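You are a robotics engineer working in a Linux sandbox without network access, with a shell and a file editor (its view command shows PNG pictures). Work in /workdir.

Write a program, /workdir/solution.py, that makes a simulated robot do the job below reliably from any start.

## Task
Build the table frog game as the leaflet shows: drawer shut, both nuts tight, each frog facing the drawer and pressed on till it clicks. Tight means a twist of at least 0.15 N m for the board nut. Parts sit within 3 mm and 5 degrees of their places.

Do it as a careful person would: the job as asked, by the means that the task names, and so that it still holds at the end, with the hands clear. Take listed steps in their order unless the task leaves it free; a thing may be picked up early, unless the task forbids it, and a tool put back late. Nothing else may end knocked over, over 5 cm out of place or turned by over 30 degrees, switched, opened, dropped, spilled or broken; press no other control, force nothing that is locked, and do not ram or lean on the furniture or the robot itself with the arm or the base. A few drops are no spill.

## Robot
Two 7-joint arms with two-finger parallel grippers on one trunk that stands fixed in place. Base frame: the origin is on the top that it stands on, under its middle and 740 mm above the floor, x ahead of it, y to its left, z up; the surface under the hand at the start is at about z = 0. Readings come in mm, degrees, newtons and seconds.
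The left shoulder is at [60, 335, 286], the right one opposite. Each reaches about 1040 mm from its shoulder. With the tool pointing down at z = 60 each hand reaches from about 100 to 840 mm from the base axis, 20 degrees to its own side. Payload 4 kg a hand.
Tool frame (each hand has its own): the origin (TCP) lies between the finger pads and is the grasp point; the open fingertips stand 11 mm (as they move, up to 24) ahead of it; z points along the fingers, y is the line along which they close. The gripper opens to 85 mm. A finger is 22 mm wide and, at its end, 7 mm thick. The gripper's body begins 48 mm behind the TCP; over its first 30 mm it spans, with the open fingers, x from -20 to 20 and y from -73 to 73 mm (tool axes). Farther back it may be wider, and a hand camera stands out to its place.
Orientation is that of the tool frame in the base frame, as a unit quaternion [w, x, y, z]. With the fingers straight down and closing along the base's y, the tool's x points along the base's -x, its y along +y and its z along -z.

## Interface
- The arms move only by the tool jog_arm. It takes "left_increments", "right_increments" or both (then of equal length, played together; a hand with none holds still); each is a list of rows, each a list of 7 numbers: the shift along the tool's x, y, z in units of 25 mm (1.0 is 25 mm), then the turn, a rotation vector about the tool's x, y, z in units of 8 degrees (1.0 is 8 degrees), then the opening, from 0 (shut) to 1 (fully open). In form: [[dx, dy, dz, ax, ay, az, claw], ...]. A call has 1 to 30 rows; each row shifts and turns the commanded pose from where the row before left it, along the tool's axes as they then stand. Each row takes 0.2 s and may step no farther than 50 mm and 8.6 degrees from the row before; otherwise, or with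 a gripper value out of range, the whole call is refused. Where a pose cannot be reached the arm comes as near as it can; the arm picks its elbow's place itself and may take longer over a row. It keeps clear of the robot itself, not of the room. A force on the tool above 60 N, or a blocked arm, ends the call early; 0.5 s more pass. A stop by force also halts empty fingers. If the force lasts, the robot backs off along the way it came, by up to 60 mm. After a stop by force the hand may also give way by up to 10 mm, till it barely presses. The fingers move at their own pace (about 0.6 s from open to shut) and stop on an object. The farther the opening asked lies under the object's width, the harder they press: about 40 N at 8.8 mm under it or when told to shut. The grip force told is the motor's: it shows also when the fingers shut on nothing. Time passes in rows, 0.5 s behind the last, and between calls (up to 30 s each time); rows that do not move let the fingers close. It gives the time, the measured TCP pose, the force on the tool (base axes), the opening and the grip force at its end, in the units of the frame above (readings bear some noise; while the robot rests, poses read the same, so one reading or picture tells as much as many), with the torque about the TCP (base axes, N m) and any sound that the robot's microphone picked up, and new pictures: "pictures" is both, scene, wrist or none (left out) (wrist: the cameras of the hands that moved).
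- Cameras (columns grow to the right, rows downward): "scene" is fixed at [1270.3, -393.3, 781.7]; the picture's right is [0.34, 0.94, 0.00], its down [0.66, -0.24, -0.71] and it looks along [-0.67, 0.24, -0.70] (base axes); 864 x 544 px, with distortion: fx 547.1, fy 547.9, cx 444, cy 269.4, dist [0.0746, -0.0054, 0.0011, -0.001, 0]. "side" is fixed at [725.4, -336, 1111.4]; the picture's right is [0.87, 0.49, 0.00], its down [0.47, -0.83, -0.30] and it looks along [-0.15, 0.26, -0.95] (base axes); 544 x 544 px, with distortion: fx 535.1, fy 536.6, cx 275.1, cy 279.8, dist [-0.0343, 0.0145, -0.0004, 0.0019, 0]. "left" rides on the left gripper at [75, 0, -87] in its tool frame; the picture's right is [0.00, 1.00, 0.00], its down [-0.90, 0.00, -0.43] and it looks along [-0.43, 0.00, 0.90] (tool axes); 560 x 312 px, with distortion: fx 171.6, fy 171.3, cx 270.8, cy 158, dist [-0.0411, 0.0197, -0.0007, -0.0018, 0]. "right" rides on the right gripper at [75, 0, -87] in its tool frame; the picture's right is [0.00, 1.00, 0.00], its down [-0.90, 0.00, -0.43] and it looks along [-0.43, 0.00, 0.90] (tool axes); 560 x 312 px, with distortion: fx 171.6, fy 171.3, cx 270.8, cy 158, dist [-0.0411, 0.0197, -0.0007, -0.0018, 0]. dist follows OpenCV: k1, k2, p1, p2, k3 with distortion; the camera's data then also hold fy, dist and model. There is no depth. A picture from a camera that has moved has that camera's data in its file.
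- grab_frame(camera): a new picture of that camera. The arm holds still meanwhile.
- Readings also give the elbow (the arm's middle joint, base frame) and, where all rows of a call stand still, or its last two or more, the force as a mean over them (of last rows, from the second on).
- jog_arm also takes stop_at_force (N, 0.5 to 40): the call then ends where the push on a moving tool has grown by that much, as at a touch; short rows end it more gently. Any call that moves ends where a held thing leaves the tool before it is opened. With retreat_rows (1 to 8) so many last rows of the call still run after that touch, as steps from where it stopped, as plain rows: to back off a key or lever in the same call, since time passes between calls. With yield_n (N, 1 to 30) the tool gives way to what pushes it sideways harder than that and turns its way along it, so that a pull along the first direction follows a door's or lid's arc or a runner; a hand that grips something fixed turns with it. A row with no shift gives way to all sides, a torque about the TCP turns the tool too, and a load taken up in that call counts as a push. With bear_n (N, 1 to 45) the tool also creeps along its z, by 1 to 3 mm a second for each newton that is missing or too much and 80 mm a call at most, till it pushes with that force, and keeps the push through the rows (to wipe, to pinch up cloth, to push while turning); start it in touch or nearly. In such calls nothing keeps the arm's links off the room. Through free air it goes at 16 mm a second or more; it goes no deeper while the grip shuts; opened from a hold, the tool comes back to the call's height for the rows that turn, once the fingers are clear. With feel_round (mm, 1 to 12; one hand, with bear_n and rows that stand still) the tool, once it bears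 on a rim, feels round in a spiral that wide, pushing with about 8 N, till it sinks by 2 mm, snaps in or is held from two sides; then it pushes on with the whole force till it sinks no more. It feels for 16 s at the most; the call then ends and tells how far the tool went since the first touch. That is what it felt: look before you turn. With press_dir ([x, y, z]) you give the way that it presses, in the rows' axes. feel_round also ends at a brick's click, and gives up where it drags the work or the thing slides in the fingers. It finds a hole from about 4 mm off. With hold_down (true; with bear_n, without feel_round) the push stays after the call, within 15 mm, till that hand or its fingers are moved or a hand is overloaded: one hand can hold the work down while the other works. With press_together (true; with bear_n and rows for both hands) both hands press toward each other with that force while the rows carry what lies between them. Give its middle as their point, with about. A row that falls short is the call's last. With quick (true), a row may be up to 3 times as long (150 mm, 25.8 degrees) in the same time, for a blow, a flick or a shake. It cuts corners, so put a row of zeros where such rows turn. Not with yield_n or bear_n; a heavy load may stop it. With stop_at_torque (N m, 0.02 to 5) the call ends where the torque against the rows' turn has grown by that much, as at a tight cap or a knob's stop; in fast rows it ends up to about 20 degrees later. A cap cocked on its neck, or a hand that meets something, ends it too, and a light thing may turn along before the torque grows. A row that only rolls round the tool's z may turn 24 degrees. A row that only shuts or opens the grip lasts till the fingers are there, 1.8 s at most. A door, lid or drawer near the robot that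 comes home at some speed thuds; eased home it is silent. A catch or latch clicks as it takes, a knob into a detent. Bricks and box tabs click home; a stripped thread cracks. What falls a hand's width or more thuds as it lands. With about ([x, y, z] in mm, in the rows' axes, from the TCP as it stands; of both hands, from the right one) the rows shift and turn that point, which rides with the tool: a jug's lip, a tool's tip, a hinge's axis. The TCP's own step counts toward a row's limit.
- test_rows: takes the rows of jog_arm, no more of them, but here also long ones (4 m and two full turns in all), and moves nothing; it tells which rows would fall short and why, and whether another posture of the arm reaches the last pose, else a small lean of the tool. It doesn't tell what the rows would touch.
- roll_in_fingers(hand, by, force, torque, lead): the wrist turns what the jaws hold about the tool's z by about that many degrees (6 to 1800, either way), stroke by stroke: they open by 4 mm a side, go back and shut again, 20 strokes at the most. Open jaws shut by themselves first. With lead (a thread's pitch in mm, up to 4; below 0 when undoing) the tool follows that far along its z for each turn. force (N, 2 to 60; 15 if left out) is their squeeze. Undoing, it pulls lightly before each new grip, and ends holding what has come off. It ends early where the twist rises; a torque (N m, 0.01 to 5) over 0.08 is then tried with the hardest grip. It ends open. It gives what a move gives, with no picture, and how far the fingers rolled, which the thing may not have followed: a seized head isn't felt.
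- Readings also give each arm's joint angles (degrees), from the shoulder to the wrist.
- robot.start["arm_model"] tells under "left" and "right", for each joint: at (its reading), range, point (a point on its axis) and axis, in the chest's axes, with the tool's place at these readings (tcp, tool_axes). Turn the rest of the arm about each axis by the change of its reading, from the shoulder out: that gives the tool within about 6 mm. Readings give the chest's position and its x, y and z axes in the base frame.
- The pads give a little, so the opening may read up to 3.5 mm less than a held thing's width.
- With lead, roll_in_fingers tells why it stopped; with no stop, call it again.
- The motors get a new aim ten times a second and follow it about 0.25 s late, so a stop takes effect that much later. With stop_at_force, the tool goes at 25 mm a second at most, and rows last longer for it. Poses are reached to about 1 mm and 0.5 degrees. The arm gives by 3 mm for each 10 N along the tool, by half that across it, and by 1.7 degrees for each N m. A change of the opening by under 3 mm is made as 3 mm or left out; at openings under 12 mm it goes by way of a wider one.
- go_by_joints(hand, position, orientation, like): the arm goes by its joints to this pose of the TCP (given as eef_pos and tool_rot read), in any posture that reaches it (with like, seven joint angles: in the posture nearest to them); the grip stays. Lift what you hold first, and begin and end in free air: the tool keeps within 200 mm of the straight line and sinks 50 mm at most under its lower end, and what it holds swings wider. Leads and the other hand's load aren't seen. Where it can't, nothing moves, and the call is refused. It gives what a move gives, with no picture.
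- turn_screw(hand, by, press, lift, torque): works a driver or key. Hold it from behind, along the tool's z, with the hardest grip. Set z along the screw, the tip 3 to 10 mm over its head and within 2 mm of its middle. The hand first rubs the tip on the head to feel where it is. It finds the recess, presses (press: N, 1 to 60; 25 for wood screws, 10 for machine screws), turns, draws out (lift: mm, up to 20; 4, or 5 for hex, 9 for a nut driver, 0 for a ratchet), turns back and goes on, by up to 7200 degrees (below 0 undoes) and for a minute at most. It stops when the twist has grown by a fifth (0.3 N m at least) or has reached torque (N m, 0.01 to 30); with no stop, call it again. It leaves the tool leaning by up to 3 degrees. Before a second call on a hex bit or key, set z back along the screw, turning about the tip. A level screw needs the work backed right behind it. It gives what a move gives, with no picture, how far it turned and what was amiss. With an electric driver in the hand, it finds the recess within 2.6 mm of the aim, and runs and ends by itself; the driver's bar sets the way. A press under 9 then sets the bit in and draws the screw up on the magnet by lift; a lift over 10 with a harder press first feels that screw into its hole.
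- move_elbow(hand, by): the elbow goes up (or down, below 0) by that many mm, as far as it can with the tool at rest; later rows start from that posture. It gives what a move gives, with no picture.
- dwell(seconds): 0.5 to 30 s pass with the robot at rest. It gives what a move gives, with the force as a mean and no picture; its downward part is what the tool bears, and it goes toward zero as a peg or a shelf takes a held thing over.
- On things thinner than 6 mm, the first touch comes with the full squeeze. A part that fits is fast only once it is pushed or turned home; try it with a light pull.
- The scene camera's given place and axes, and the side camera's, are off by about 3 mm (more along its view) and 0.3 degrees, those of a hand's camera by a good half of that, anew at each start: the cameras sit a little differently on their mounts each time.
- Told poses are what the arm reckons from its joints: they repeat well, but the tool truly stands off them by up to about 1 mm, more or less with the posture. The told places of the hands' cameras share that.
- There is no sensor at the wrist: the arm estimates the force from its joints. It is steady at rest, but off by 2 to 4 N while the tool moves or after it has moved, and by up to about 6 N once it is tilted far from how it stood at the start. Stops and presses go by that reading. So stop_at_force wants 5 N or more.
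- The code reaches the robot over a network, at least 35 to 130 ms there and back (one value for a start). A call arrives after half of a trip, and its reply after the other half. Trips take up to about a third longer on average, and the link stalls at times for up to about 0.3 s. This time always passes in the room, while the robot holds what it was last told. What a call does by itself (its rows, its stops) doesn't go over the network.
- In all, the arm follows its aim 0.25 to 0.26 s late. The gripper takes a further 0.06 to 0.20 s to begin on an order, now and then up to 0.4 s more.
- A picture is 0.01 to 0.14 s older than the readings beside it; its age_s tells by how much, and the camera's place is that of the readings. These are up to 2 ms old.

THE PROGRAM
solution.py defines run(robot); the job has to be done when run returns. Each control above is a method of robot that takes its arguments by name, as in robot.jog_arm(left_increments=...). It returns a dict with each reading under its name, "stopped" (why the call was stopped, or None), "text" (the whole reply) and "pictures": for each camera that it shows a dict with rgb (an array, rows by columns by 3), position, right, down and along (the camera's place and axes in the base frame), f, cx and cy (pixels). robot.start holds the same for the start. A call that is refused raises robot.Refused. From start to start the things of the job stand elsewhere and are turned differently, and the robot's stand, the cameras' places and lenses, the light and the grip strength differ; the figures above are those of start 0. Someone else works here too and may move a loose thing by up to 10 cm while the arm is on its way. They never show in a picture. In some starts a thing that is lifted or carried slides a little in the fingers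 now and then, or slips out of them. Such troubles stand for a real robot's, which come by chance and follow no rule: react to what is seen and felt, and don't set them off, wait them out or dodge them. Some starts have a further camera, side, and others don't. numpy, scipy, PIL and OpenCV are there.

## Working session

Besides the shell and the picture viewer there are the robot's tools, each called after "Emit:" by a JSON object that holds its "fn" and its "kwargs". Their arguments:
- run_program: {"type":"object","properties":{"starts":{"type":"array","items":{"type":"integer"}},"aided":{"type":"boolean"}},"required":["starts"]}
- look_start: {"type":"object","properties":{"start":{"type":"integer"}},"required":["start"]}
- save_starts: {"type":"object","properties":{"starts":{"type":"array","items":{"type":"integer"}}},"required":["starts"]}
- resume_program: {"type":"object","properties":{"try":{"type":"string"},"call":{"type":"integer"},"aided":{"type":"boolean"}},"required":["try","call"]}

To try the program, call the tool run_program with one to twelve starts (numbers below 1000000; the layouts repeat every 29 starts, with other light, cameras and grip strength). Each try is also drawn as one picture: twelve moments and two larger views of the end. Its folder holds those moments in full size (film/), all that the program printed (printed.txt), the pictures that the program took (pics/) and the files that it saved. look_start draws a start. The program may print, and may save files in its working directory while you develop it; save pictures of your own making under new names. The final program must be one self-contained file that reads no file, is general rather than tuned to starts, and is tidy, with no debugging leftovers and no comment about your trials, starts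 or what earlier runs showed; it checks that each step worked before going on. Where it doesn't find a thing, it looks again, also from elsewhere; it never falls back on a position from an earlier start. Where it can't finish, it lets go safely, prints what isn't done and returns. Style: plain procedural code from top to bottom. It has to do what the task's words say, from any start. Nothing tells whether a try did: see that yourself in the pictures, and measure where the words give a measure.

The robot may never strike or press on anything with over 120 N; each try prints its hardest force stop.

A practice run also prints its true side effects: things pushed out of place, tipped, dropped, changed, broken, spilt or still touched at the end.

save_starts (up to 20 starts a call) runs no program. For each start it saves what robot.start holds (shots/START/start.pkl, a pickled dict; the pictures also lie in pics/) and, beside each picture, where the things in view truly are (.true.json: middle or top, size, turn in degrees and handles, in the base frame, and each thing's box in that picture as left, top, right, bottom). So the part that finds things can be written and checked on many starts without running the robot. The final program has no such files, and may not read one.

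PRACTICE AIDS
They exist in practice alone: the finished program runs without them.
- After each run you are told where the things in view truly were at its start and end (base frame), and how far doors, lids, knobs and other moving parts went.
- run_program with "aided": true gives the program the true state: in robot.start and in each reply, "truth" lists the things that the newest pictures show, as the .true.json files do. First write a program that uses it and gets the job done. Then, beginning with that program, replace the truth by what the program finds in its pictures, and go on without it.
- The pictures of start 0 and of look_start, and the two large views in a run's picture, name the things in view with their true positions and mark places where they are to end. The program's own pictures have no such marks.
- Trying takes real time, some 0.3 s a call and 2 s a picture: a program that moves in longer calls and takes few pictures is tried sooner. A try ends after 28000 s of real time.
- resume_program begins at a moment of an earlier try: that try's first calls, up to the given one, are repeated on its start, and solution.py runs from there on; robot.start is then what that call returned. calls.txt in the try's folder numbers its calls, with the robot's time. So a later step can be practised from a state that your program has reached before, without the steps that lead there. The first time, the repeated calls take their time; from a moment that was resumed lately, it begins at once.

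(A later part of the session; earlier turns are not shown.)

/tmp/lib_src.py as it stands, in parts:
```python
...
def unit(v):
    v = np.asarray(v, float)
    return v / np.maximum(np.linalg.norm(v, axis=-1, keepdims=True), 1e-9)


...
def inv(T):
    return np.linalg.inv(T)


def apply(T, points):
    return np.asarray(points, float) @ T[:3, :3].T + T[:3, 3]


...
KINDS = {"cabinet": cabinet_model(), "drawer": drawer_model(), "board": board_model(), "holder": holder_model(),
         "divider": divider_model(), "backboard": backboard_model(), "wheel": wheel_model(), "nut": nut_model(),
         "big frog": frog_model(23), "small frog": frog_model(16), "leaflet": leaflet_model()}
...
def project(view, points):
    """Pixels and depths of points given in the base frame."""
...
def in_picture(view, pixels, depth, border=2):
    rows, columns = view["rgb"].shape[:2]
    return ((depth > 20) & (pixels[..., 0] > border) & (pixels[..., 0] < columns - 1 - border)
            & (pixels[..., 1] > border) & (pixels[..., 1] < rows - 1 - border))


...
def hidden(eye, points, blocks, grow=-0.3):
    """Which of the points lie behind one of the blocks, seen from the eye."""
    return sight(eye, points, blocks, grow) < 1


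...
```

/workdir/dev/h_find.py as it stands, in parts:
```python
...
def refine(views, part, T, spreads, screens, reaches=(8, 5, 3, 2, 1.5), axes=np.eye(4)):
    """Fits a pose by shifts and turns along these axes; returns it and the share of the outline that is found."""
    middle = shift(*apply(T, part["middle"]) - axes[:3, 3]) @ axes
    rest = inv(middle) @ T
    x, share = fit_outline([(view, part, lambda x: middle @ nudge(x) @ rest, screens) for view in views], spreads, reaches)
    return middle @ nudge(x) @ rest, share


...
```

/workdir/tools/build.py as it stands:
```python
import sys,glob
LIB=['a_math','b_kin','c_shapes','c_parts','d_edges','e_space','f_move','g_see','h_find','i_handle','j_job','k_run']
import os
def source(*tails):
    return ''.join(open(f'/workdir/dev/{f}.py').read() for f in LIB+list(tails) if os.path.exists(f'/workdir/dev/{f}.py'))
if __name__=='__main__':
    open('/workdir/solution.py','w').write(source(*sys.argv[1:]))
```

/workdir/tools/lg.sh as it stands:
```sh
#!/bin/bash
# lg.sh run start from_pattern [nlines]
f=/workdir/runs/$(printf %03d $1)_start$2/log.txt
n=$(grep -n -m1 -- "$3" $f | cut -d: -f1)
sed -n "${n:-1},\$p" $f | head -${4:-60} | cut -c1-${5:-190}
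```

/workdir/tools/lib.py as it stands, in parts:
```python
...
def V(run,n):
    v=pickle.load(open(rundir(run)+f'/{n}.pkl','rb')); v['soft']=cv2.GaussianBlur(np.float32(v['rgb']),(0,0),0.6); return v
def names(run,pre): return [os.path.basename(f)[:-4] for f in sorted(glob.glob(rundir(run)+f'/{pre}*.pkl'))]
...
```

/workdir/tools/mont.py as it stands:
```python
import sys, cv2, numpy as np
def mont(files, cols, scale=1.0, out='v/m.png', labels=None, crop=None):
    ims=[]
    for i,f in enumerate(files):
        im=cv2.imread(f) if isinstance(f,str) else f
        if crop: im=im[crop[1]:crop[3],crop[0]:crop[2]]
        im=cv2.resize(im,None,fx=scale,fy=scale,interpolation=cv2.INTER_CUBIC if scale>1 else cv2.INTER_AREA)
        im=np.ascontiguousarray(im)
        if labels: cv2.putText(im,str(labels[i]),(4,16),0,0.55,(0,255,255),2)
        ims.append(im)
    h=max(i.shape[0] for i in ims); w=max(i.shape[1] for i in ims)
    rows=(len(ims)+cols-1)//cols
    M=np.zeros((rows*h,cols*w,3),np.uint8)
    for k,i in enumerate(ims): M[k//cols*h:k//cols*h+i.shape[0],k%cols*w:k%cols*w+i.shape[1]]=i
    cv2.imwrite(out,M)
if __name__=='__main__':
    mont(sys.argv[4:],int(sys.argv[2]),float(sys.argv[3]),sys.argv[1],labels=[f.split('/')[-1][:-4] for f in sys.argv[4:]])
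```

```bash
cd /workdir && grep -n "workplace\|TROUBLE\|DROPPING\|checkpoint\|stopover\|set down\|handover\|^.\{0,14\}drag" runs/025_start14/log.txt | cut -c1-150 | uniq -f3 | head -50; cat tools/vw.py | head -30
```

```text
20: 252.1 c74 == checkpoint survey cpu 45 pics 28
21: 252.1 c74 workplace [400.0 -75.0 0.0 | yaw 15.0 tilt 0.0] move [] ['68', '30']
28: 299.3 c89   set down cabinet [0.99 -0.69 1.03 | -0.58 0.16 0.04] [-0.3, 1.2, -8.4]
30: 302.5 c92 workplace [400.1 -75.0 0.0 | yaw 14.9 tilt 0.0] stay [] ['4']
61: 387.4 c133 == checkpoint drawer cpu 69 pics 43
94: 442.7 c163 == checkpoint divider 1 cpu 72 pics 53
101: 466.8 c174 DROPPING divider 2 [663.7 -142.2 36.2 | yaw -17.4 tilt 4.4]
102: 469.4 c176 TROUBLE the divider 2 slipped out of the fingers
137: 585.0 c220 == checkpoint divider 2 cpu 86 pics 70
142: 603.5 c229 DROPPING board [178.7 -40.4 10.7 | yaw -17.2 tilt 0.3]
143: 606.8 c231 TROUBLE dropped, still between the fingers
153: 684.6 c258 TROUBLE the cabinet isn't where it was
174: 771.0 c286 == checkpoint board cpu 124 pics 92
181: 790.0 c298 TROUBLE the nut 1 slipped out of the fingers
229:1176.8 c366 == checkpoint nut 1 cpu 153 pics 112
256:1413.1 c398 == checkpoint nut 2 cpu 154 pics 120
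258:1413.1 c398 stopover small frog 1 [282.3 75.5 18.2 | yaw 176.9 tilt 77.7]
264:1451.0 c414   set down small frog 1 [-1.58 0.57 0.52 | 0.17 0.18 -0.19] [0.2, 3.5, -1.6]
267:1453.8 c417 stopover small frog 1 [267.3 59.6 8.0 | yaw 50.7 tilt 30.0]
273:1481.3 c431   set down small frog 1 [0.25 -0.60 0.86 | -0.09 0.25 0.21] [-0.5, 3.9, 5.0]
303:1529.1 c463 TROUBLE the small frog 1 isn't where it was
313:1588.8 c483 == checkpoint small frog 1 cpu 169 pics 140
315:1588.8 c483 stopover small frog 2 [267.3 79.6 8.0 | yaw 50.6 tilt 30.0]
322:1621.4 c499   set down small frog 2 [0.55 0.02 0.95 | -0.04 -0.18 0.27] [0.6, 2.5, 0.9]
327:1638.0 c508 TROUBLE the small frog 2 isn't where it was
340:1721.0 c543 TROUBLE the small frog 2 slipped out of the fingers
344:1784.7 c560 stopover small frog 2 [412.2 98.4 8.0 | yaw -174.4 tilt 30.0]
353:1833.4 c580   set down small frog 2 [0.76 -1.00 1.77 | -0.06 0.48 0.11] [0.2, 2.9, 0.2]
385:1928.1 c627 == checkpoint small frog 2 cpu 213 pics 172
387:1928.1 c627 stopover big frog [266.2 79.4 11.5 | yaw 50.5 tilt 30.0]
394:1969.3 c645   set down big frog [0.32 -0.83 0.04 | 0.23 0.01 0.02] [-0.2, 2.3, 1.4]
402:1999.5 c663 TROUBLE the big frog slipped out of the fingers
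406:2053.4 c677 stopover big frog [266.2 79.4 11.5 | yaw 50.5 tilt 30.0]
413:2099.9 c693   set down big frog [-0.64 0.79 -0.38 | 0.05 0.39 0.13] [-0.1, 1.0, 2.7]
448:2211.0 c743 == checkpoint big frog cpu 249 pics 198
450:2211.0 c743 TROUBLE no hand gets at the wheel
# usage: vw.py run_start cols scale names(comma|all|none) call call ...   (crop with name list if 'c' prefix)
exec(open('/workdir/tools/lib.py').read())
run,cols,sc,which=sys.argv[1],int(sys.argv[2]),float(sys.argv[3]),sys.argv[4]
crop=which.startswith('@'); which=which.lstrip('@')
ims=[]; have=[int(n[1:]) for n in names(run,'v0')+names(run,'v1')]
calls=[]
for a in sys.argv[5:]:
    if '-' in a: lo,hi=map(int,a.split('-')); calls+=[c for c in have if lo<=c<=hi]
    else: calls.append(max(c for c in have if c<=int(a)))
for c in calls:
    v=V(run,'v%04d'%c); ns=list(v['poses']) if which=='all' else [] if which=='none' else which.split(',')
    items=[(KINDS[v['things'][n]['kind']],v['poses'][n],[b for m in v['poses'] if m!=n for b in placed(v['poses'][m],KINDS[v['things'][m]['kind']]['blocks'])]) for n in ns]
    ims.append(draw(v,items,s=sc,crop='auto' if crop else None))
mont(ims,cols,1,'/workdir/v/m.png',labels=calls)
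```

```bash
cd /workdir && sed -n '137,160p;176,200p' runs/025_start14/log.txt | cut -c1-170
```

```text
 585.0 c220 == checkpoint divider 2 cpu 86 pics 70
 585.0 c220 fetch board 64 40 ['23', '26', '28']
 585.0 c220 pick board ('board', 'left', 0) 23 [177.9 -36.1 0.1 | yaw -17.5 tilt 0.0] [169.6 -62.3 34.9 | yaw -107.5 tilt 0.0]
 596.5 c224   locate board 0.82 [2.58 -3.70 0.84 | 0.07 0.03 0.03]  1 ERR 1.3 -0.4 0.4 y0.5 t0.1
 602.5 c228   grasp [0.45 0.51 0.43 | 0.34 0.02 -0.33] opening 51.9 of 52 44.5
 603.5 c229 DROPPING board [178.7 -40.4 10.7 | yaw -17.2 tilt 0.3]
 606.8 c231 TROUBLE dropped, still between the fingers
 630.0 c238   best board [('1.12 0.75', '[178.4 -40.8 1.2 | yaw -17.3 tilt 0.0]'), ('1.06 0.76', '[178.3 -40.8 2.1 | yaw -17.3 tilt 0.1]')] ERR 1.4 -0.8 0.7 y-0.3 t0.0
 651.2 c244   best board [('1.22 0.88', '[178.2 -40.6 1.3 | yaw -17.3 tilt 0.0]'), ('1.12 0.89', '[178.3 -40.6 1.9 | yaw -17.3 tilt 0.3]')] ERR 1.2 -0.6 0.8 y-0.3 t0.0
 651.2 c244 fetch board 64 40 ['23', '26', '30']
 651.2 c244 pick board ('board', 'right', 8) 23 [178.2 -40.6 1.3 | yaw -17.3 tilt 0.0] [170.9 -64.0 35.7 | yaw 72.7 tilt 15.0]
 672.3 c249   locate board 0.75 [-0.59 1.62 0.30 | -0.03 0.00 -0.22]  1 ERR 1.1 1.1 1.1 y-0.5 t0.0
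 678.0 c253   grasp [-0.43 0.23 -0.88 | -0.06 0.32 -0.07] opening 51.9 of 52 44.9
 681.0 c256   held board 0.74 [0.76 -0.00 0.57 | -0.22 -0.36 -0.15] 1 ERR 0.7 1.6 1.9 y-0.3 t0.2
 684.6 c258   held board 0.75 [0.84 0.04 0.63 | 0.01 -0.67 -0.21] 1 ERR 0.4 1.2 1.5 y-0.4 t0.6
 684.6 c258   locate cabinet 0.14 [0.00 -3.94 -0.93 | -0.00 -0.05 -0.97]  1 ERR! -38.9 -2.8 0.0 y10.5 t0.0
 684.6 c258 TROUBLE the cabinet isn't where it was
 701.5 c263   locate cabinet 0.22 [-3.54 -0.85 -0.79 | -0.03 -0.01 -7.00]  2 ERR! -43.0 -0.7 0.1 y4.4 t0.1
 701.5 c263   locate cabinet 0.22 [-3.54 -0.85 -0.79 | -0.03 -0.01 -7.00]  2 ERR! -43.0 -0.7 0.1 y4.4 t0.1
 701.5 c263   locate cabinet 0.26 [-6.29 1.18 -0.63 | -0.01 -0.07 -3.08]  1 ERR! -46.3 0.6 0.3 y8.3 t0.0
 701.5 c263   locate cabinet 0.58 [38.54 -19.07 -0.29 | -0.10 -0.11 -11.20]  1 ERR! 2.2 -7.8 0.6 y0.2 t0.1
 722.2 c269   best cabinet [('1.21 0.88', '[440.6 -75.4 0.4 | yaw 3.2 tilt 0.0]'), ('0.26 0.31', '[641.8 -234.2 139.1 | yaw 137.8 tilt 85.6]'), ('0.00 0.51', '[436.5 -76.
 744.8 c275   best cabinet [('1.18 0.86', '[440.4 -75.6 0.5 | yaw 3.2 tilt 0.1]'), ('0.00 0.57', '[440.6 -75.6 70.7 | yaw -176.9 tilt 4.8]')] ERR 1.4 -0.5 0.5 y0.2 t0.1
 744.8 c275 fetch board 62 1 ['7']
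 771.0 c286 pick nut 1 ('nut 1', 'right', 11) 44 [35.4 186.8 0.2 | yaw 0.0 tilt 0.0] [35.4 186.8 26.3 | yaw 150.0 tilt 0.0]
 779.1 c290   locate nut 1 0.97 [0.15 -0.40 -0.12 | -0.00 -0.01 -0.00]  1 ERR 0.5 0.4 -0.4 y3.0 t0.0
 784.3 c294   grasp [0.28 0.47 -0.63 | 0.22 -0.06 0.13] opening 24.0 of 25.5 44.4
 787.3 c297   held nut 1 0.96 [-0.52 0.01 -0.21 | 0.04 0.44 0.00] 1 ERR 1.1 -0.4 1.2 y3.0 t0.6
 787.3 c298     <go_by_joints> {'hand': 'right'} heard: thud / stopped (right hand): the held thing left the tool; the commanded pose is now the measured one
 790.0 c298 TROUBLE the nut 1 slipped out of the fingers
 812.0 c306   best nut 1 [('1.06 0.71', '[249.3 -31.4 -0.1 | yaw 0.0 tilt 0.0]'), ('1.03 0.63', '[261.5 -26.1 2.9 | yaw 12.2 tilt 61.8]'), ('0.93 0.57', '[334.7 -57.6 39.
 848.4 c315   best nut 1 [('0.92 0.52', '[248.0 -30.8 -0.1 | yaw 0.0 tilt 0.0]'), ('0.88 0.51', '[242.2 -35.0 3.6 | yaw 125.3 tilt 40.5]'), ('0.84 0.46', '[254.9 -31.2 6.
 848.4 c315 fetch nut 1 24 24 ['42', '43', '44']
 848.4 c315 pick nut 1 ('nut 1', 'right', 0) 42 [248.0 -30.8 -0.1 | yaw 0.0 tilt 0.0] [248.0 -30.8 26.0 | yaw -180.0 tilt 0.0]
 859.4 c318   locate nut 1 0.70 [-0.34 0.28 -0.01 | 0.00 0.00 0.00]  1 ERR -0.4 0.5 -0.6 y-1.0 t-180.0
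 864.5 c322   grasp [0.70 0.54 -0.34 | 0.46 -0.35 -0.11] opening 25.5 of 25.5 45.2
 867.5 c325   held nut 1 0.48 [-1.06 0.01 10.72 | -0.07 1.24 0.00] 1 ERR! -0.4 0.8 -10.5 y-0.9 t-179.1
 869.7 c327   held nut 1 0.42 [-0.04 0.03 1.28 | -0.02 0.92 0.00] 1 ERR -0.5 1.0 -1.4 y-1.0 t-178.3
 869.7 c327   locate cabinet 0.79 [0.30 -0.14 -0.72 | 0.03 -0.02 0.20]  1 ERR 1.8 0.9 0.5 y0.4 t0.1
 869.7 c327   aim [0.93 1.24 41.01 | 0.07 0.96 -0.40]
 872.2 c329   held nut 1 0.48 [-1.32 -0.02 12.86 | 0.06 0.73 -0.00] 1 ERR! 0.2 0.5 -12.5 y-1.4 t-178.9
 872.2 c329   locate cabinet 0.86 [-0.35 -0.10 0.01 | -0.02 -0.05 -0.12]  1 ERR 1.4 0.8 0.5 y0.3 t0.0
 872.2 c329   aim [0.20 -0.33 -2.52 | 0.06 0.04 0.30]
 873.2 c331   held nut 1 0.45 [-1.51 0.01 12.24 | 0.03 1.08 -0.00] 1 ERR! 0.5 0.2 -11.9 y-1.4 t-178.6
 873.2 c331   locate cabinet 0.86 [-0.09 0.07 0.08 | -0.02 -0.03 0.09]  1 ERR 1.3 0.8 0.6 y0.3 t0.1
 873.2 c331   aim [0.58 0.39 0.00 | 0.11 0.42 0.21]
 875.5 c333   nut down [0.25 -0.51 -0.19 | -0.25 0.09 0.09] [-0.7, 1.9, -0.6]
 875.5 c334   held nut 1 0.48 [-1.59 0.03 14.20 | 0.03 -0.43 -0.00] 1 ERR! 1.0 0.4 -13.7 y-1.6 t-177.5
 875.5 c334   locate cabinet 0.82 [0.22 0.27 0.13 | -0.01 0.01 -0.09]  1 ERR 1.5 1.1 0.7 y0.3 t0.1
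```

```bash
cd /workdir && tools/lg.sh 25 11 "checkpoint backboard" 70 170 | grep -v "locate cabinet\|locate board"
```

```text
1960.1 c693 == checkpoint backboard cpu 239 pics 188
1999.0 c706   locate drawer 0.96 [-0.23 -0.38 0.10 | -0.59 0.11 0.30]  4 ERR -0.8 0.6 1.0 y-0.1 t0.8
1999.0 c706   check drawer [0.34 -1.20 0.31 | -0.57 -0.61 0.38]
1999.0 c706   locate small frog 1 0.58 [0.09 -1.51 0.47 | -1.29 -0.47 1.02] others 0.51 4 ERR! -0.5 1.7 2.6 y1.1 t2.5
1999.0 c706   check small frog 1 [-0.05 -0.29 0.07 | -0.92 0.18 1.16]
1999.0 c706   locate small frog 2 0.58 [0.02 -1.59 0.31 | 0.38 0.52 -3.63] others 0.44 4 ERR -1.0 1.6 1.8 y-2.9 t0.8
1999.0 c706   check small frog 2 [-0.05 -0.72 0.24 | 0.07 0.60 -3.80]
1999.0 c706   locate big frog 0.58 [-0.10 -0.06 0.60 | 1.03 0.30 -1.74] others 0.45 4 ERR -0.9 0.7 2.5 y-1.0 t1.2
1999.0 c706   check big frog [0.23 1.01 -0.28 | 0.42 0.03 -0.25]
1999.0 c706   locate wheel 0.57 [0.04 1.70 -0.55 | 1.31 -0.07 -0.11]  4 ERR 0.1 1.1 2.4 y-0.4 t-6.5
1999.0 c706   check wheel [0.58 -0.13 -0.29 | 3.00 -0.05 -0.10]
1999.0 c706   locate backboard 0.65 [0.35 0.33 0.01 | 0.10 -0.24 -0.14]  4 ERR -0.7 0.1 1.1 y-0.4 t1.0
1999.0 c706   check backboard [0.02 1.83 0.10 | 0.80 -0.07 -0.05]
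2034.3 c711   locate big frog 0.56 [0.03 -0.21 0.46 | 0.32 -0.24 -0.31] others 0.44 2 ERR -0.4 1.0 2.2 y0.3 t0.6
2034.3 c711   locate big frog 0.56 [0.12 -0.18 0.56 | 0.32 -0.31 -0.14] others 0.44 2 ERR -0.4 1.0 2.2 y0.5 t0.6
2034.3 c711   locate big frog 0.66 [-0.08 -0.38 -0.07 | 0.39 -0.45 0.21] others 0.45 1 ERR -0.2 1.3 1.8 y1.1 t0.9
2048.2 c716   locate small frog 1 0.61 [-0.11 -0.19 0.36 | -0.14 0.04 -0.16] others 0.46 2 ERR 0.3 1.8 2.3 y-0.1 t0.6
2048.2 c716 == checkpoint drawer cpu 269 pics 196
2048.2 c716 == checkpoint divider 1 cpu 269 pics 196
2048.2 c716 == checkpoint divider 2 cpu 269 pics 196
2048.2 c716 == checkpoint board cpu 269 pics 196
2048.2 c716 == checkpoint nut 1 cpu 269 pics 196
2048.2 c716 == checkpoint nut 2 cpu 269 pics 196
2048.2 c716 == checkpoint small frog 1 cpu 269 pics 196
2048.2 c716 == checkpoint small frog 2 cpu 269 pics 196
2048.2 c716 == checkpoint big frog cpu 269 pics 196
2048.2 c716 == checkpoint wheel cpu 269 pics 196
2048.2 c716 == checkpoint backboard cpu 269 pics 196
2075.0 c726   locate drawer 0.90 [-0.16 -0.93 0.34 | -2.11 -0.11 -0.11]  4 ERR -0.7 1.0 1.6 y-0.0 t2.7
2075.0 c726   check drawer [0.18 -2.12 0.66 | -2.67 -0.73 0.26]
2075.0 c726   locate small frog 1 0.60 [-0.02 -0.27 0.29 | -0.47 -0.47 2.74] others 0.52 4 ERR -0.2 0.8 1.8 y2.7 t2.0
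2075.0 c726   check small frog 1 [-0.17 -0.74 0.72 | -1.51 -0.23 3.75]
2075.0 c726   locate small frog 2 0.65 [0.32 -0.16 0.16 | -1.45 0.39 -1.57] others 0.52 4 ERR! -1.2 1.2 1.6 y-4.3 t2.0
2075.0 c726   check small frog 2 [0.26 -0.91 0.39 | -1.38 1.03 -5.37]
2075.0 c726   locate big frog 0.55 [0.77 0.02 0.53 | -0.38 -0.69 1.15] others 0.48 4 ERR -1.1 0.4 1.8 y2.1 t1.1
2075.0 c726   check big frog [0.15 0.63 -0.35 | 0.81 -0.43 -0.05]
2075.0 c726   locate wheel 0.58 [0.08 1.12 -0.14 | 2.03 0.00 0.15]  4 ERR 0.0 0.6 1.6 y0.0 t-4.4
2075.0 c726   check wheel [0.67 1.00 -0.38 | 5.02 -0.05 0.05]
2075.0 c726   locate backboard 0.66 [-0.32 -0.75 0.20 | -0.33 0.10 0.00]  4 ERR -0.3 0.1 1.5 y-0.4 t0.6
2075.0 c726   check backboard [-0.29 1.08 0.28 | 0.47 0.03 -0.04]
```

```bash
cd /workdir && python3 tools/vw.py 25_15 3 1.0 cabinet,drawer 97 99 110 && cp v/m.png v/m1.png; python3 tools/vw.py 25_14 4 4 @"nut 1" 290 318 325 329; cat tools/lib.py | head -40
```

```text
import sys,pickle,glob,os,json
sys.path.insert(0,'/workdir/tools')
from mont import mont
import build as builder
exec(compile(builder.source('x_dbg'),'/tmp/lib_src.py','exec')); open('/tmp/lib_src.py','w').write(builder.source('x_dbg'))
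class Fake:
    class Refused(Exception): pass
def true_things(s):
    out={}
    for f in sorted(glob.glob(f'/workdir/shots/{s}/pics/*.true.json')):
        for t in json.load(open(f))['things']: out[(t['name'],tuple(t['centre']))]=t
    return list(out.values())
def load_start(s):
    r=Fake(); r.start=pickle.load(open(f'/workdir/shots/{s}/start.pkl','rb')); begin(r); things_from_truth(true_things(s)); return r
def rundir(run):
    a=str(run).split('_'); return glob.glob('/workdir/runs/%03d_start%s'%(int(a[0]),a[1] if len(a)>1 else '*'))[0]
def V(run,n):
    v=pickle.load(open(rundir(run)+f'/{n}.pkl','rb')); v['soft']=cv2.GaussianBlur(np.float32(v['rgb']),(0,0),0.6); return v
def names(run,pre): return [os.path.basename(f)[:-4] for f in sorted(glob.glob(rundir(run)+f'/{pre}*.pkl'))]
def draw(v,items=(),s=2,crop=None,pad=25,blocks=()):
    im=cv2.resize(v['rgb'][...,::-1],None,fx=s,fy=s,interpolation=cv2.INTER_CUBIC); allp=[]
    for it in items:
        part,T=it[:2]
        p,a=visible_outline(v,part,T,it[2] if len(it)>2 else ())
        if not len(p): continue
        uv=project(v,apply(T,p))[0]; allp.append(uv)
        for q in uv: cv2.circle(im,(int((q[0]+.5)*s*16-8),int((q[1]+.5)*s*16-8)),14,(255,0,255),-1,cv2.LINE_AA,4)
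    for fr,hf,r in blocks:
        hf=hf+r; o=cage(-hf[0],hf[0],-hf[1],hf[1],-hf[2],hf[2],1.5); uv,d=project(v,apply(fr,o[:,:3]))
        for q in uv[d>10]: cv2.circle(im,(int((q[0]+.5)*s),int((q[1]+.5)*s)),0,(0,255,0),-1)
    if isinstance(crop,str) and allp:
        a=np.vstack(allp); crop=[*np.maximum(a.min(0)-pad,0).astype(int),*(a.max(0)+pad).astype(int)]
    if crop is not None and not isinstance(crop,str): im=im[int(max(0,crop[1])*s):int(crop[3]*s),int(max(0,crop[0])*s):int(crop[2]*s)]
    return im

def restore(run,c):
    have=[int(n[1:]) for n in names(run,'v0')+names(run,'v1')]; c=max(h for h in have if h<=c)
    v=V(run,'v%04d'%c); S.update(v['S']); S['ground']=TABLE; S['log']=False
    if 'now' in v: S['now']=v['now']; return v
    S['now']={'t':0}
```

View /workdir/v/m1.png

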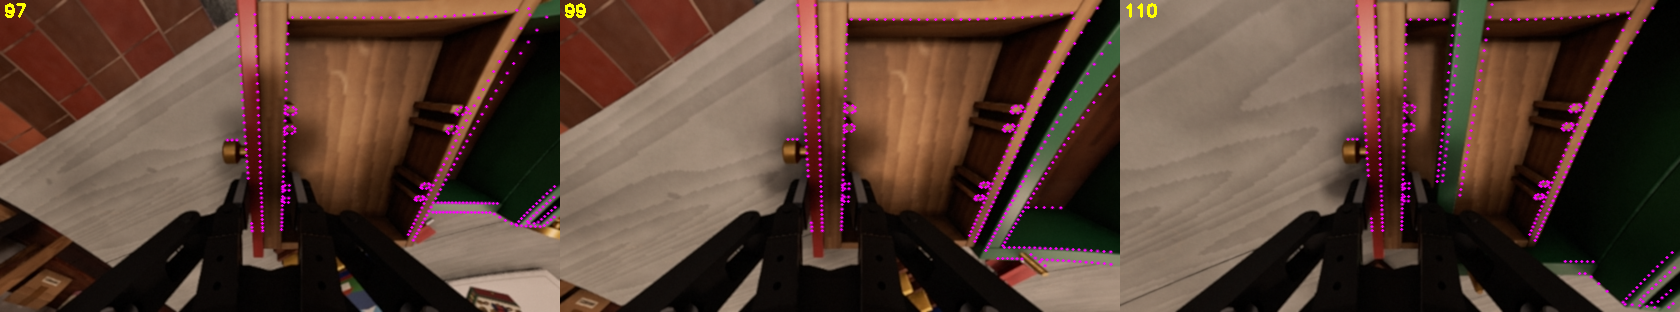

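View /workdir/v/m.png

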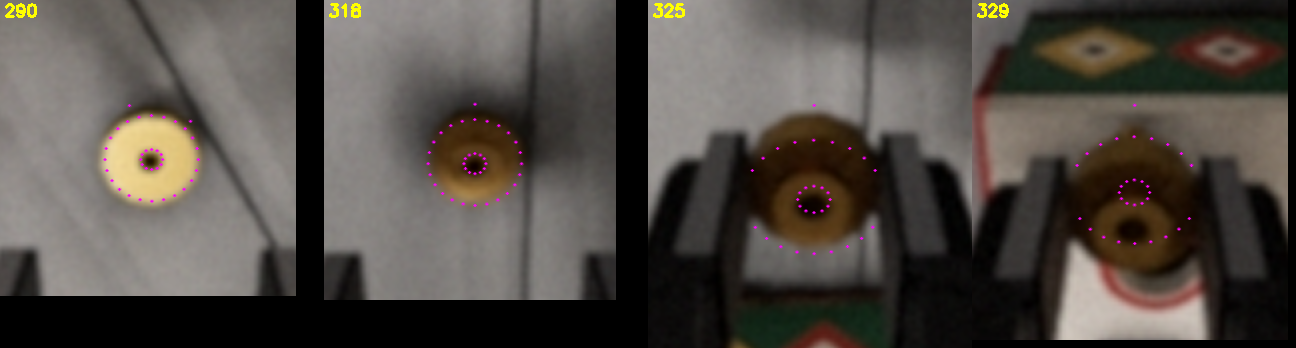

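```bash
cd /workdir && f=runs/025_start13/log.txt; n=$(grep -n "board slipped" $f | head -1 | cut -d: -f1); sed -n "$((n-6)),$((n+42))p" $f | grep -v "locate cabinet 0.[789]" | cut -c1-175
```

```text
 398.9 c142 pick board ('board', 'right', 7) 21 [304.0 46.6 0.2 | yaw -1.7 tilt 0.1] [303.1 19.1 35.0 | yaw 88.3 tilt 0.1]
 435.4 c145   locate board 0.97 [0.03 -3.27 0.43 | -0.06 -0.03 -0.06]  1 ERR 0.9 -0.6 0.2 y0.2 t0.0
 441.8 c149   grasp [-0.08 -0.27 0.25 | 0.29 -0.09 -0.18] opening 52.1 of 52 45.0
 444.8 c152   held board 0.89 [0.13 -0.02 -0.80 | -0.36 0.14 0.21] 1 ERR 1.2 -1.1 0.8 y0.2 t0.1
 452.7 c155   held board 0.90 [0.86 0.00 -0.19 | -0.17 -2.65 0.03] 1 ERR 1.5 -0.3 0.8 y-0.5 t-0.1
 454.5 c156 DROPPING board [310.2 259.5 29.0 | yaw 89.6 tilt 0.1]
 457.8 c158 TROUBLE the board slipped out of the fingers
 481.8 c167   off the way [ -3.6   1.8  11.2 127.5 -12.4  54.1 -67.6] [-13.68   1.89   0.69 127.25 -12.03  53.97 -68.27]
 494.4 c171   best board [('1.22 0.84', '[310.3 258.9 1.0 | yaw 89.6 tilt 0.0]'), ('1.09 0.84', '[310.3 258.9 1.4 | yaw 89.6 tilt 0.1]')] ERR 0.3 -1.1 0.5 y-0.4 t0.0
 540.2 c183   best board [('1.25 0.88', '[311.7 259.5 0.7 | yaw 89.6 tilt 0.0]'), ('1.15 0.88', '[311.7 259.5 0.8 | yaw 89.6 tilt 0.0]')] ERR 1.7 -0.5 0.2 y-0.4 t0.0
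 540.2 c183 workplace [450.0 25.0 0.0 | yaw -90.0 tilt 0.0] move [] ['92', '93', '94', '94', '95', '95', '96', '96']
 540.2 c183 fetch cabinet 20 16 ['26', '28', '29']
 540.2 c183 pick cabinet ('cabinet', 'left', 5) 26 [527.0 -50.7 -0.2 | yaw -0.4 tilt 0.1] [527.3 12.4 75.0 | yaw -0.4 tilt 0.1]
 588.2 c193   grasp [-0.14 -0.06 0.00 | -0.04 0.19 0.02] opening 23.9 of 24 44.8
 592.2 c196   held cabinet 0.79 [-1.03 0.53 -1.51 | 1.53 0.25 -0.19] 1 ERR 0.2 -0.3 2.2 y-0.3 t0.4
 598.8 c198   held cabinet 0.76 [-1.00 0.54 -2.14 | 1.78 0.04 -0.10] 1 ERR 0.9 -0.9 2.4 y0.0 t0.6
 601.0 c200     <jog_arm> {'stop_at_force': 7} stopped in row 6 (left hand): touch
 603.0 c200   set down cabinet [-0.19 0.41 3.44 | 0.08 0.04 -0.06] [-1.1, -0.7, -10.7]
 606.6 c203 workplace [449.6 25.1 0.0 | yaw -90.0 tilt 0.0] stay [] ['46']
 606.6 c203 fetch drawer 24 0 []
 630.7 c209 drag drawer [ 15.   -25.98   0.  ] [531.7 -198.3 43.4 | yaw -176.6 tilt 5.1] [533.9 -197.1 56.4 | yaw 60.2 tilt 0.1] [1.9, -0.8, 0.5]
 632.7 c210   dragged [548.3 -223.4 37.7 | yaw 60.2 tilt 0.4] [0.6, -1.2, -0.4]
 634.9 c211 TROUBLE the drawer had to be drawn into the open
 656.9 c218   best drawer [('1.43 0.93', '[534.4 -207.4 0.0 | yaw 0.1 tilt 0.1]'), ('1.34 0.93', '[534.4 -207.6 0.1 | yaw 0.1 tilt 0.4]')] ERR 1.4 -1.4 0.0 y0.1 t0.1
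 675.3 c224   best drawer [('1.38 0.91', '[534.3 -207.3 0.3 | yaw 0.2 tilt 0.1]'), ('1.30 0.92', '[534.3 -207.4 0.4 | yaw 0.2 tilt 0.3]')] ERR 1.3 -1.2 0.3 y0.2 t0.1
 675.3 c224 workplace [449.6 25.1 0.0 | yaw -90.0 tilt 0.0] stay [] ['6']
 675.3 c224 fetch drawer 24 16 ['51', '58', '62']
 675.3 c224 pick drawer ('drawer', 'right', 63) 51 [534.3 -207.3 0.3 | yaw 0.2 tilt 0.1] [560.4 -250.8 41.2 | yaw 0.2 tilt 0.1]
 693.7 c227   locate drawer 0.90 [-0.50 0.20 -0.43 | 0.03 -0.00 -0.10]  1 ERR 0.8 -1.0 -0.1 y0.1 t0.1
 699.2 c231   grasp [-0.65 0.20 0.59 | 0.18 0.11 0.07] opening 28.8 of 28.7 45.3
 700.9 c233     <jog_arm> {} stopped in row 1 (right hand): the held thing left the tool; the commanded pose is now the measured one
 701.5 c233 TROUBLE the drawer slipped out of the fingers
 723.3 c240   best drawer [('1.39 0.93', '[533.5 -205.6 -0.0 | yaw -0.3 tilt 0.1]'), ('1.30 0.93', '[533.6 -205.7 0.0 | yaw -0.3 tilt 0.3]')] ERR 1.5 -0.5 -0.0 y-0.3 t0.1
 742.1 c246   best drawer [('1.41 0.93', '[533.7 -205.7 0.1 | yaw -0.3 tilt 0.1]'), ('1.33 0.93', '[533.6 -205.5 37.3 | yaw 179.7 tilt 1.0]')] ERR 1.7 -0.6 0.1 y-0.3 t0.1
 742.1 c246 workplace [449.6 25.1 0.0 | yaw -90.0 tilt 0.0] stay [] ['6']
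 742.1 c246 fetch drawer 24 16 ['55', '58', '66']
 742.1 c246 pick drawer ('drawer', 'right', 0) 55 [533.7 -205.7 0.1 | yaw -0.3 tilt 0.1] [507.4 -249.1 40.9 | yaw 179.7 tilt 0.1]
 758.4 c249   locate drawer 0.91 [0.53 0.13 0.05 | 0.03 -0.03 0.02]  1 ERR 2.2 -0.5 0.1 y-0.3 t0.0
 764.1 c253   grasp [0.10 0.21 0.07 | -0.14 0.03 -0.14] opening 28.8 of 28.7 45.5
 767.2 c256   held drawer 0.91 [-0.06 0.00 -0.11 | -0.06 -0.00 -0.07] 1 ERR 1.7 -0.9 0.1 y-0.2 t0.4
 778.1 c260   held drawer 0.96 [-0.06 -0.02 -0.36 | 0.01 -0.21 0.07] 1 ERR 1.1 -1.7 0.6 y-0.2 t0.4
 778.1 c260   aim [0.46 -0.94 54.87 | 0.12 -0.22 -0.20]
 781.3 c262   held drawer 0.90 [-0.08 -0.04 -0.23 | -0.11 0.04 0.15] 1 ERR 1.9 -1.1 0.1 y0.2 t0.3
 781.3 c262   aim [0.13 0.28 0.22 | -0.10 0.40 0.42]
 782.6 c264   held drawer 0.92 [-0.06 -0.05 -0.38 | -0.02 -0.09 0.13] 1 ERR 1.4 -1.2 0.7 y-0.3 t0.5
```

```bash
cd /workdir && python3 tools/vw.py 25_14 6 4 @"nut 1" 290 >/dev/null; cat > /tmp/b1.py <<'E'
exec(open('/workdir/tools/lib.py').read())
ims=[]
for c in [int(n[1:]) for n in names('25_14','v0') if 300<=int(n[1:])<=318]:
    v=V('25_14','v%04d'%c); uv,d=project(v,np.array([248,-31,6.5])); r=30*171/d
    print(c,d,np.degrees(np.arcsin(unit(v['pose'][:3,3]-[248,-31,6.5])[2])))
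    im=cv2.getRectSubPix(v['rgb'][...,::-1].copy(),(int(2*r),int(2*r)),tuple(map(float,uv)))
    ims.append(cv2.resize(im,(220,220),interpolation=cv2.INTER_CUBIC))
mont(ims,7,1,'/workdir/v/m.png')
E
python3 /tmp/b1.py; python3 - <<'E'
import json,glob
for f in sorted(glob.glob('/workdir/shots/0/pics/*.true.json'))[:4]:
    for t in json.load(open(f))['things']:
        if 'nut' in t['name']: print(t); break
E
```

```text
302 354.03944748472526 48.55234579878048
304 268.25840985294343 72.02676321702346
306 329.5908720407659 66.74254653510893
311 190.98104117241488 54.33318366644392
313 190.35870726786487 55.05270236124989
315 190.13374118912108 75.25358715350484
318 193.95280940221537 67.34216650776209
{'name': 'board nut', 'centre': [308.0, -33.0, 7.0], 'size': [26.0, 26.0, 13.0], 'yaw': 28.0, 'tilt': 0, 'foot_top_z': [0.0, 13.0], 'box': [157, 46, 174, 62]}
{'name': 'board nut', 'centre': [308.0, -33.0, 7.0], 'size': [26.0, 26.0, 13.0], 'yaw': 28.0, 'tilt': 0, 'foot_top_z': [0.0, 13.0], 'box': [332, 48, 346, 63]}
{'name': 'board nut', 'centre': [308.0, -33.0, 7.0], 'size': [26.0, 26.0, 13.0], 'yaw': 28.0, 'tilt': 0, 'foot_top_z': [0.0, 13.0], 'box': [444, 196, 455, 206]}
{'name': 'board nut', 'centre': [308.0, -33.0, 7.0], 'size': [26.0, 26.0, 13.0], 'yaw': 28.0, 'tilt': 0, 'foot_top_z': [0.0, 13.0], 'box': [179, 221, 184, 232]}
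```

```bash
cd /workdir && f=runs/025_start13/log.txt; n=$(grep -n "drawer has moved" $f | head -1 | cut -d: -f1); sed -n "$((n-4)),$((n+8))p" $f | cut -c1-250; echo; f=runs/025_start12/log.txt; grep -n "TROUBLE\|DROPPING\|checkpoint" $f | cut -c1-130 | uniq -f3 | head -30
```

```text
 250.9 c77 fetch drawer 16 0 []
 250.9 c77 stopover drawer [530.0 -260.0 0.0 | yaw 89.7 tilt 0.0]
 250.9 c77 pick drawer ('drawer', 'right', 74) 43 [942.3 -146.1 1.3 | yaw 170.5 tilt 0.0] [896.5 -209.0 37.0 | yaw -9.5 tilt 35.0]
 271.2 c82   locate drawer 0.98 [-23.45 -68.71 -1.55 | 0.10 0.08 2.65]  1 ERR! -1.2 -4.1 -0.3 y0.2 t0.1
 271.2 c82 TROUBLE the drawer has moved
 271.2 c82 workplace [525.6 -51.0 0.0 | yaw -0.3 tilt 0.0] stay [] ['13']
 271.2 c82 fetch drawer 16 0 []
 271.2 c82 stopover drawer [390.0 -280.0 0.0 | yaw 89.7 tilt 0.0]
 271.2 c82 pick drawer ('drawer', 'right', 76) 55 [976.8 -82.2 -0.3 | yaw 173.2 tilt 0.1] [930.9 -146.8 32.8 | yaw -6.7 tilt 50.0]
 285.2 c86   locate drawer 0.94 [-1.07 -3.54 -0.34 | -0.10 0.01 0.03]  1 ERR 0.3 -0.8 -0.7 y0.2 t0.0
 290.5 c90   grasp [-0.19 -0.49 -0.40 | 0.12 0.36 0.09] opening 12.8 of 12.7 44.8
 293.7 c93   held drawer 0.97 [0.31 0.14 0.17 | -0.22 -0.46 -0.02] 1 ERR 0.0 -0.7 -0.3 y0.2 t-0.4
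 305.2 c98   held drawer 0.98 [0.31 0.18 0.21 | -0.17 -0.32 -0.05] 1 ERR 0.7 0.4 -1.3 y-0.4 t0.4

20: 249.8 c71 == checkpoint survey cpu 45 pics 28
38: 314.4 c105 DROPPING cabinet [474.6 -49.4 30.1 | yaw -30.0 tilt 0.5]
39: 317.6 c107 TROUBLE the cabinet slipped out of the fingers
95: 548.1 c201 == checkpoint drawer cpu 107 pics 60
116: 584.6 c222 DROPPING divider 1 [448.0 -43.2 30.6 | yaw 60.2 tilt 0.4]
117: 587.4 c224 TROUBLE dropped, still between the fingers
120: 637.5 c238 == checkpoint divider 1 cpu 122 pics 72
126: 657.1 c246 DROPPING divider 2 [703.0 -71.8 37.0 | yaw -19.2 tilt 5.3]
127: 659.7 c248 TROUBLE the divider 2 slipped out of the fingers
160: 764.3 c290 == checkpoint divider 2 cpu 135 pics 89
178: 811.4 c314 == checkpoint board cpu 138 pics 95
202:1027.6 c342 == checkpoint nut 1 cpu 140 pics 102
226:1270.5 c376 == checkpoint nut 2 cpu 143 pics 109
234:1309.6 c392 DROPPING small frog 1 [291.5 61.5 17.2 | yaw -72.3 tilt 30.1]
235:1312.4 c394 TROUBLE the small frog 1 slipped out of the fingers
285:1543.4 c479 == checkpoint small frog 1 cpu 176 pics 133
302:1609.2 c511 TROUBLE the small frog 2 slipped out of the fingers
354:1830.6 c603 == checkpoint small frog 2 cpu 219 pics 163
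373:1907.4 c642 TROUBLE the big frog isn't where it was
379:1954.5 c662 DROPPING big frog [303.6 80.0 14.9 | yaw -173.1 tilt 0.5]
380:1957.8 c664 TROUBLE dropped, still between the fingers
414:2108.2 c718 == checkpoint big frog cpu 255 pics 190
465:2176.9 c764 TROUBLE the wheel isn't where it was
469:2189.2 c770 == checkpoint wheel cpu 262 pics 205
473:2206.7 c774 TROUBLE the holder isn't where it was
484:2293.3 c798 TROUBLE the backboard isn't where it was
497:2413.8 c830 TROUBLE the backboard had to be drawn into the open
```

View /workdir/v/m.png

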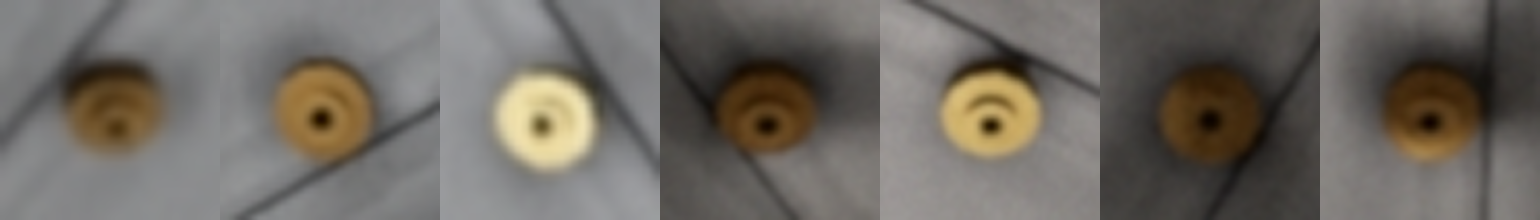

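```bash
cd /workdir && sed -n '469,492p' runs/025_start12/log.txt | cut -c1-230; echo; f=runs/025_start13/log.txt; grep -n "drawer" $f | awk -F: '$1>32 && $1<75' | grep -v "held\|fetch" | cut -c1-220 | head -12
```

```text
2189.2 c770 == checkpoint wheel cpu 262 pics 205
2189.2 c770 fetch backboard 10 4 ['37', '43', '56']
2189.2 c770 pick backboard ('backboard', 'right', 1) 37 [718.2 -26.4 10.9 | yaw -19.3 tilt 0.1] [686.4 -15.2 130.9 | yaw 160.7 tilt 14.9]
2206.7 c774   locate holder 0.32 [7.24 3.02 -1.08 | 0.11 -0.13 0.31]  1 ERR! -34.5 12.9 -0.2 y2.0 t0.1
2206.7 c774 TROUBLE the holder isn't where it was
2224.3 c781   locate holder 0.27 [4.15 -1.45 -0.55 | -0.09 -0.14 -0.77]  2 ERR! -38.9 9.7 0.3 y0.9 t0.1
2224.3 c781   locate holder 0.27 [4.15 -1.45 -0.55 | -0.09 -0.14 -0.77]  2 ERR! -38.9 9.7 0.3 y0.9 t0.1
2224.3 c781   locate holder 0.28 [2.30 -1.82 -1.14 | 0.04 -0.20 0.01]  1 ERR! -40.8 10.0 -0.2 y1.7 t0.1
2224.3 c781   locate holder 0.33 [3.89 -1.16 -0.38 | -0.10 -0.14 -1.02]  1 ERR! -39.1 10.1 0.5 y0.7 t0.1
2247.3 c787   best holder [('0.85 0.60', '[742.7 -84.5 1.1 | yaw -20.8 tilt 1.5]'), ('0.46 0.32', '[744.0 -81.4 0.2 | yaw -25.3 tilt 0.0]')] ERR -1.1 1.7 1.1 y0.2 t1.5
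2274.6 c794   best holder [('0.98 0.64', '[743.2 -84.7 0.9 | yaw -20.8 tilt 1.0]'), ('0.87 0.63', '[743.1 -84.5 1.0 | yaw -20.6 tilt 0.1]')] ERR -0.6 1.3 0.9 y0.2 t1.0
2274.6 c794 fetch backboard 10 4 ['41', '54', '61']
2274.6 c794 pick backboard ('backboard', 'right', 2) 41 [761.2 -38.0 10.4 | yaw -20.8 tilt 1.0] [728.0 -24.2 129.4 | yaw 159.5 tilt 29.1]
2293.3 c798   locate holder 0.56 [0.09 0.00 -0.98 | 0.45 -0.84 -0.13]  1 ERR -0.7 1.2 -0.1 y0.1 t0.1
2293.3 c798   locate backboard 0.34 [-0.18 5.46 0.13 | 1.62 0.43 0.98]  1 ERR! -10.1 -66.7 58.9 y1.0 t-98.4
2293.3 c798 TROUBLE the backboard isn't where it was
2309.0 c804   locate holder 0.49 [0.07 -0.03 0.77 | -0.01 0.01 0.27]  2 ERR -0.6 1.2 0.7 y0.3 t0.1
2309.0 c804   locate holder 0.49 [0.07 -0.03 0.77 | -0.01 0.01 0.27]  2 ERR -0.6 1.2 0.7 y0.3 t0.1
2309.0 c804   locate holder 0.56 [0.31 0.03 0.18 | 0.06 -0.01 0.19]  1 ERR -0.4 1.1 0.1 y0.2 t0.0
2309.0 c804   locate backboard 0.34 [0.74 -2.06 -0.41 | 8.67 -0.46 0.60]  1 ERR! -15.6 -81.1 57.9 y0.8 t-91.3
2309.0 c804   locate holder 0.42 [0.14 5.69 0.56 | -0.04 -0.02 -0.51]  1 ERR! 1.7 6.4 0.7 y-0.3 t0.1
2339.2 c810   best backboard [('1.01 0.75', '[794.1 91.8 6.4 | yaw -21.2 tilt 80.3]'), ('0.78 0.60', '[750.5 -27.1 11.0 | yaw 158.7 tilt 83.6]')] ERR -1.7 0.9 2.1 y-0.2 t-19.7
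2375.8 c819   off the way [-77.5 -18.8 -95.7  55.3  15.1  60.  -53.5] [-153.43  -66.49 -126.34   32.26  -56.25   87.53 -121.09]
2380.6 c821   best backboard [('1.05 0.72', '[798.3 88.6 1.6 | yaw -21.9 tilt 79.2]'), ('0.60 0.35', '[751.6 -31.8 3.3 | yaw -21.3 tilt 89.1]')] ERR 1.8 -1.7 -1.3 y-0.9 t-20.8

33: 250.9 c77 stopover drawer [530.0 -260.0 0.0 | yaw 89.7 tilt 0.0]
34: 250.9 c77 pick drawer ('drawer', 'right', 74) 43 [942.3 -146.1 1.3 | yaw 170.5 tilt 0.0] [896.5 -209.0 37.0 | yaw -9.5 tilt 35.0]
35: 271.2 c82   locate drawer 0.98 [-23.45 -68.71 -1.55 | 0.10 0.08 2.65]  1 ERR! -1.2 -4.1 -0.3 y0.2 t0.1
36: 271.2 c82 TROUBLE the drawer has moved
39: 271.2 c82 stopover drawer [390.0 -280.0 0.0 | yaw 89.7 tilt 0.0]
40: 271.2 c82 pick drawer ('drawer', 'right', 76) 55 [976.8 -82.2 -0.3 | yaw 173.2 tilt 0.1] [930.9 -146.8 32.8 | yaw -6.7 tilt 50.0]
41: 285.2 c86   locate drawer 0.94 [-1.07 -3.54 -0.34 | -0.10 0.01 0.03]  1 ERR 0.3 -0.8 -0.7 y0.2 t0.0
45: 309.0 c100   set down drawer [0.41 0.19 -0.68 | 0.01 0.06 -0.11] [0.4, -0.2, 2.0]
46: 312.4 c103   locate drawer 0.95 [-0.55 0.11 -0.91 | 0.02 0.02 -0.03]  1 ERR 0.7 -0.1 -0.9 y-0.4 t0.0
48: 312.4 c103 pick drawer ('drawer', 'right', 7) 56 [389.7 -280.1 -0.9 | yaw 89.6 tilt 0.0] [433.2 -306.4 39.9 | yaw 89.6 tilt 0.0]
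49: 327.3 c107   locate drawer 0.97 [-0.88 -0.07 0.46 | -0.09 0.06 0.03]  1 ERR 0.7 -1.0 -0.5 y-0.4 t0.1
67: 354.9 c127 DROPPING drawer [531.7 -196.9 13.5 | yaw 3.2 tilt 0.4]
```

```bash
cd /workdir && sed -n '68,76p' runs/025_start13/log.txt | cut -c1-250; python3 tools/vw.py 25_12 3 0.9 holder,backboard 774 779 781
```

```text
 358.1 c129 TROUBLE dropped, still between the fingers
 380.3 c136   best drawer [('1.30 0.91', '[531.7 -197.3 41.3 | yaw -176.9 tilt 4.6]'), ('1.08 0.66', '[531.8 -198.0 1.2 | yaw 3.3 tilt 0.0]')] ERR! 0.8 0.2 -1.7 y179.1 t170.4
 398.9 c142   best drawer [('1.30 0.90', '[531.7 -198.3 43.4 | yaw -176.6 tilt 5.1]'), ('1.07 0.64', '[531.8 -198.1 1.3 | yaw 3.4 tilt 0.0]')] ERR! 0.6 -0.6 0.5 y179.4 t169.9
 398.9 c142 workplace [450.0 25.0 0.0 | yaw -90.0 tilt 0.0] move ['board'] ['142', '143', '144', '144', '145', '145', '185', '146']
 398.9 c142 stopover board [310.0 260.0 0.0 | yaw 89.6 tilt 0.0]
 398.9 c142 pick board ('board', 'right', 7) 21 [304.0 46.6 0.2 | yaw -1.7 tilt 0.1] [303.1 19.1 35.0 | yaw 88.3 tilt 0.1]
 435.4 c145   locate board 0.97 [0.03 -3.27 0.43 | -0.06 -0.03 -0.06]  1 ERR 0.9 -0.6 0.2 y0.2 t0.0
 441.8 c149   grasp [-0.08 -0.27 0.25 | 0.29 -0.09 -0.18] opening 52.1 of 52 45.0
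 444.8 c152   held board 0.89 [0.13 -0.02 -0.80 | -0.36 0.14 0.21] 1 ERR 1.2 -1.1 0.8 y0.2 t0.1
```

View /workdir/v/m.png

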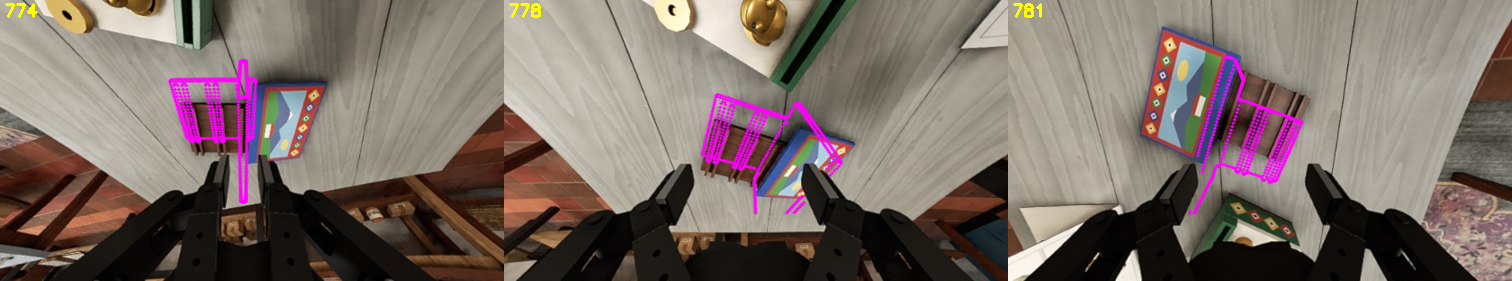

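```bash
cd /workdir && cat > /tmp/b2.py <<'E'
exec(open('/workdir/tools/lib.py').read())
run=sys.argv[1]; out=[]
for n in names(run,'v0'):
    v=V(run,n)
    if 'backboard' not in v['poses'] or v['poses']['backboard'][2,3]<-100: continue
    T=v['poses']['backboard']; p=apply(T,KINDS['backboard']['skin'][::20,:3]); p=p[apply(inv(T),p)[:,2]>70]
    if in_picture(v,*project(v,p)).mean()<0.9 or hidden(v['pose'][:3,3],p,v['screens']).mean()>0.2: continue
    x,sh=refine([v],KINDS['backboard'],T,[3]*6,[])
    out.append('%s:%.1f'%(n[2:],sh))
print(' '.join(out))
E
python3 /tmp/b2.py 25_12; grep -n "heard\|stopped" runs/025_start12/log.txt | awk '{print $2,$3,$4,$0}' | sed -n '1,200p' | grep -v "touch\|roll_in" | cut -c1-20,30-190 | head -20
```

```text
032:0.8 230:0.8 250:0.8 257:0.4 263:0.6 774:0.3 778:0.4 781:0.5 789:0.2 794:0.4 798:0.4 801:0.2 804:0.2 815:0.8 817:1.0 821:0.9 845:0.8 847:0.9 849:0.6 871:0.8 877:0.7 881:1.0 908:0.8 912:0.3 916:1.0 939:0.9 945:0.8 948:1.0 978:0.8 982:0.9 986:0.9
c472 <jog_arm> {'bea:1522.5 c472     <jog_arm> {'bear_n': 38, 'press_dir': [-0.01439821732546812, 0.0008441299960193866, 0.999895983981533]} heard: snap
c511 <go_by_joints> 301:1606.0 c511     <go_by_joints> {'hand': 'right'} heard: thud / stopped (right hand): the held thing left the tool; the commanded pose is now the measured one
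c596 <jog_arm> {'bea:1810.0 c596     <jog_arm> {'bear_n': 30, 'press_dir': [-0.010945904587398208, 0.0028644984227255543, 0.9999359888620619]} heard: snap
c711 <jog_arm> {'bea:2087.4 c711     <jog_arm> {'bear_n': 30, 'press_dir': [-0.011657634931327496, 0.00014392141890527677, 0.9999320371077393]} heard: snap
```

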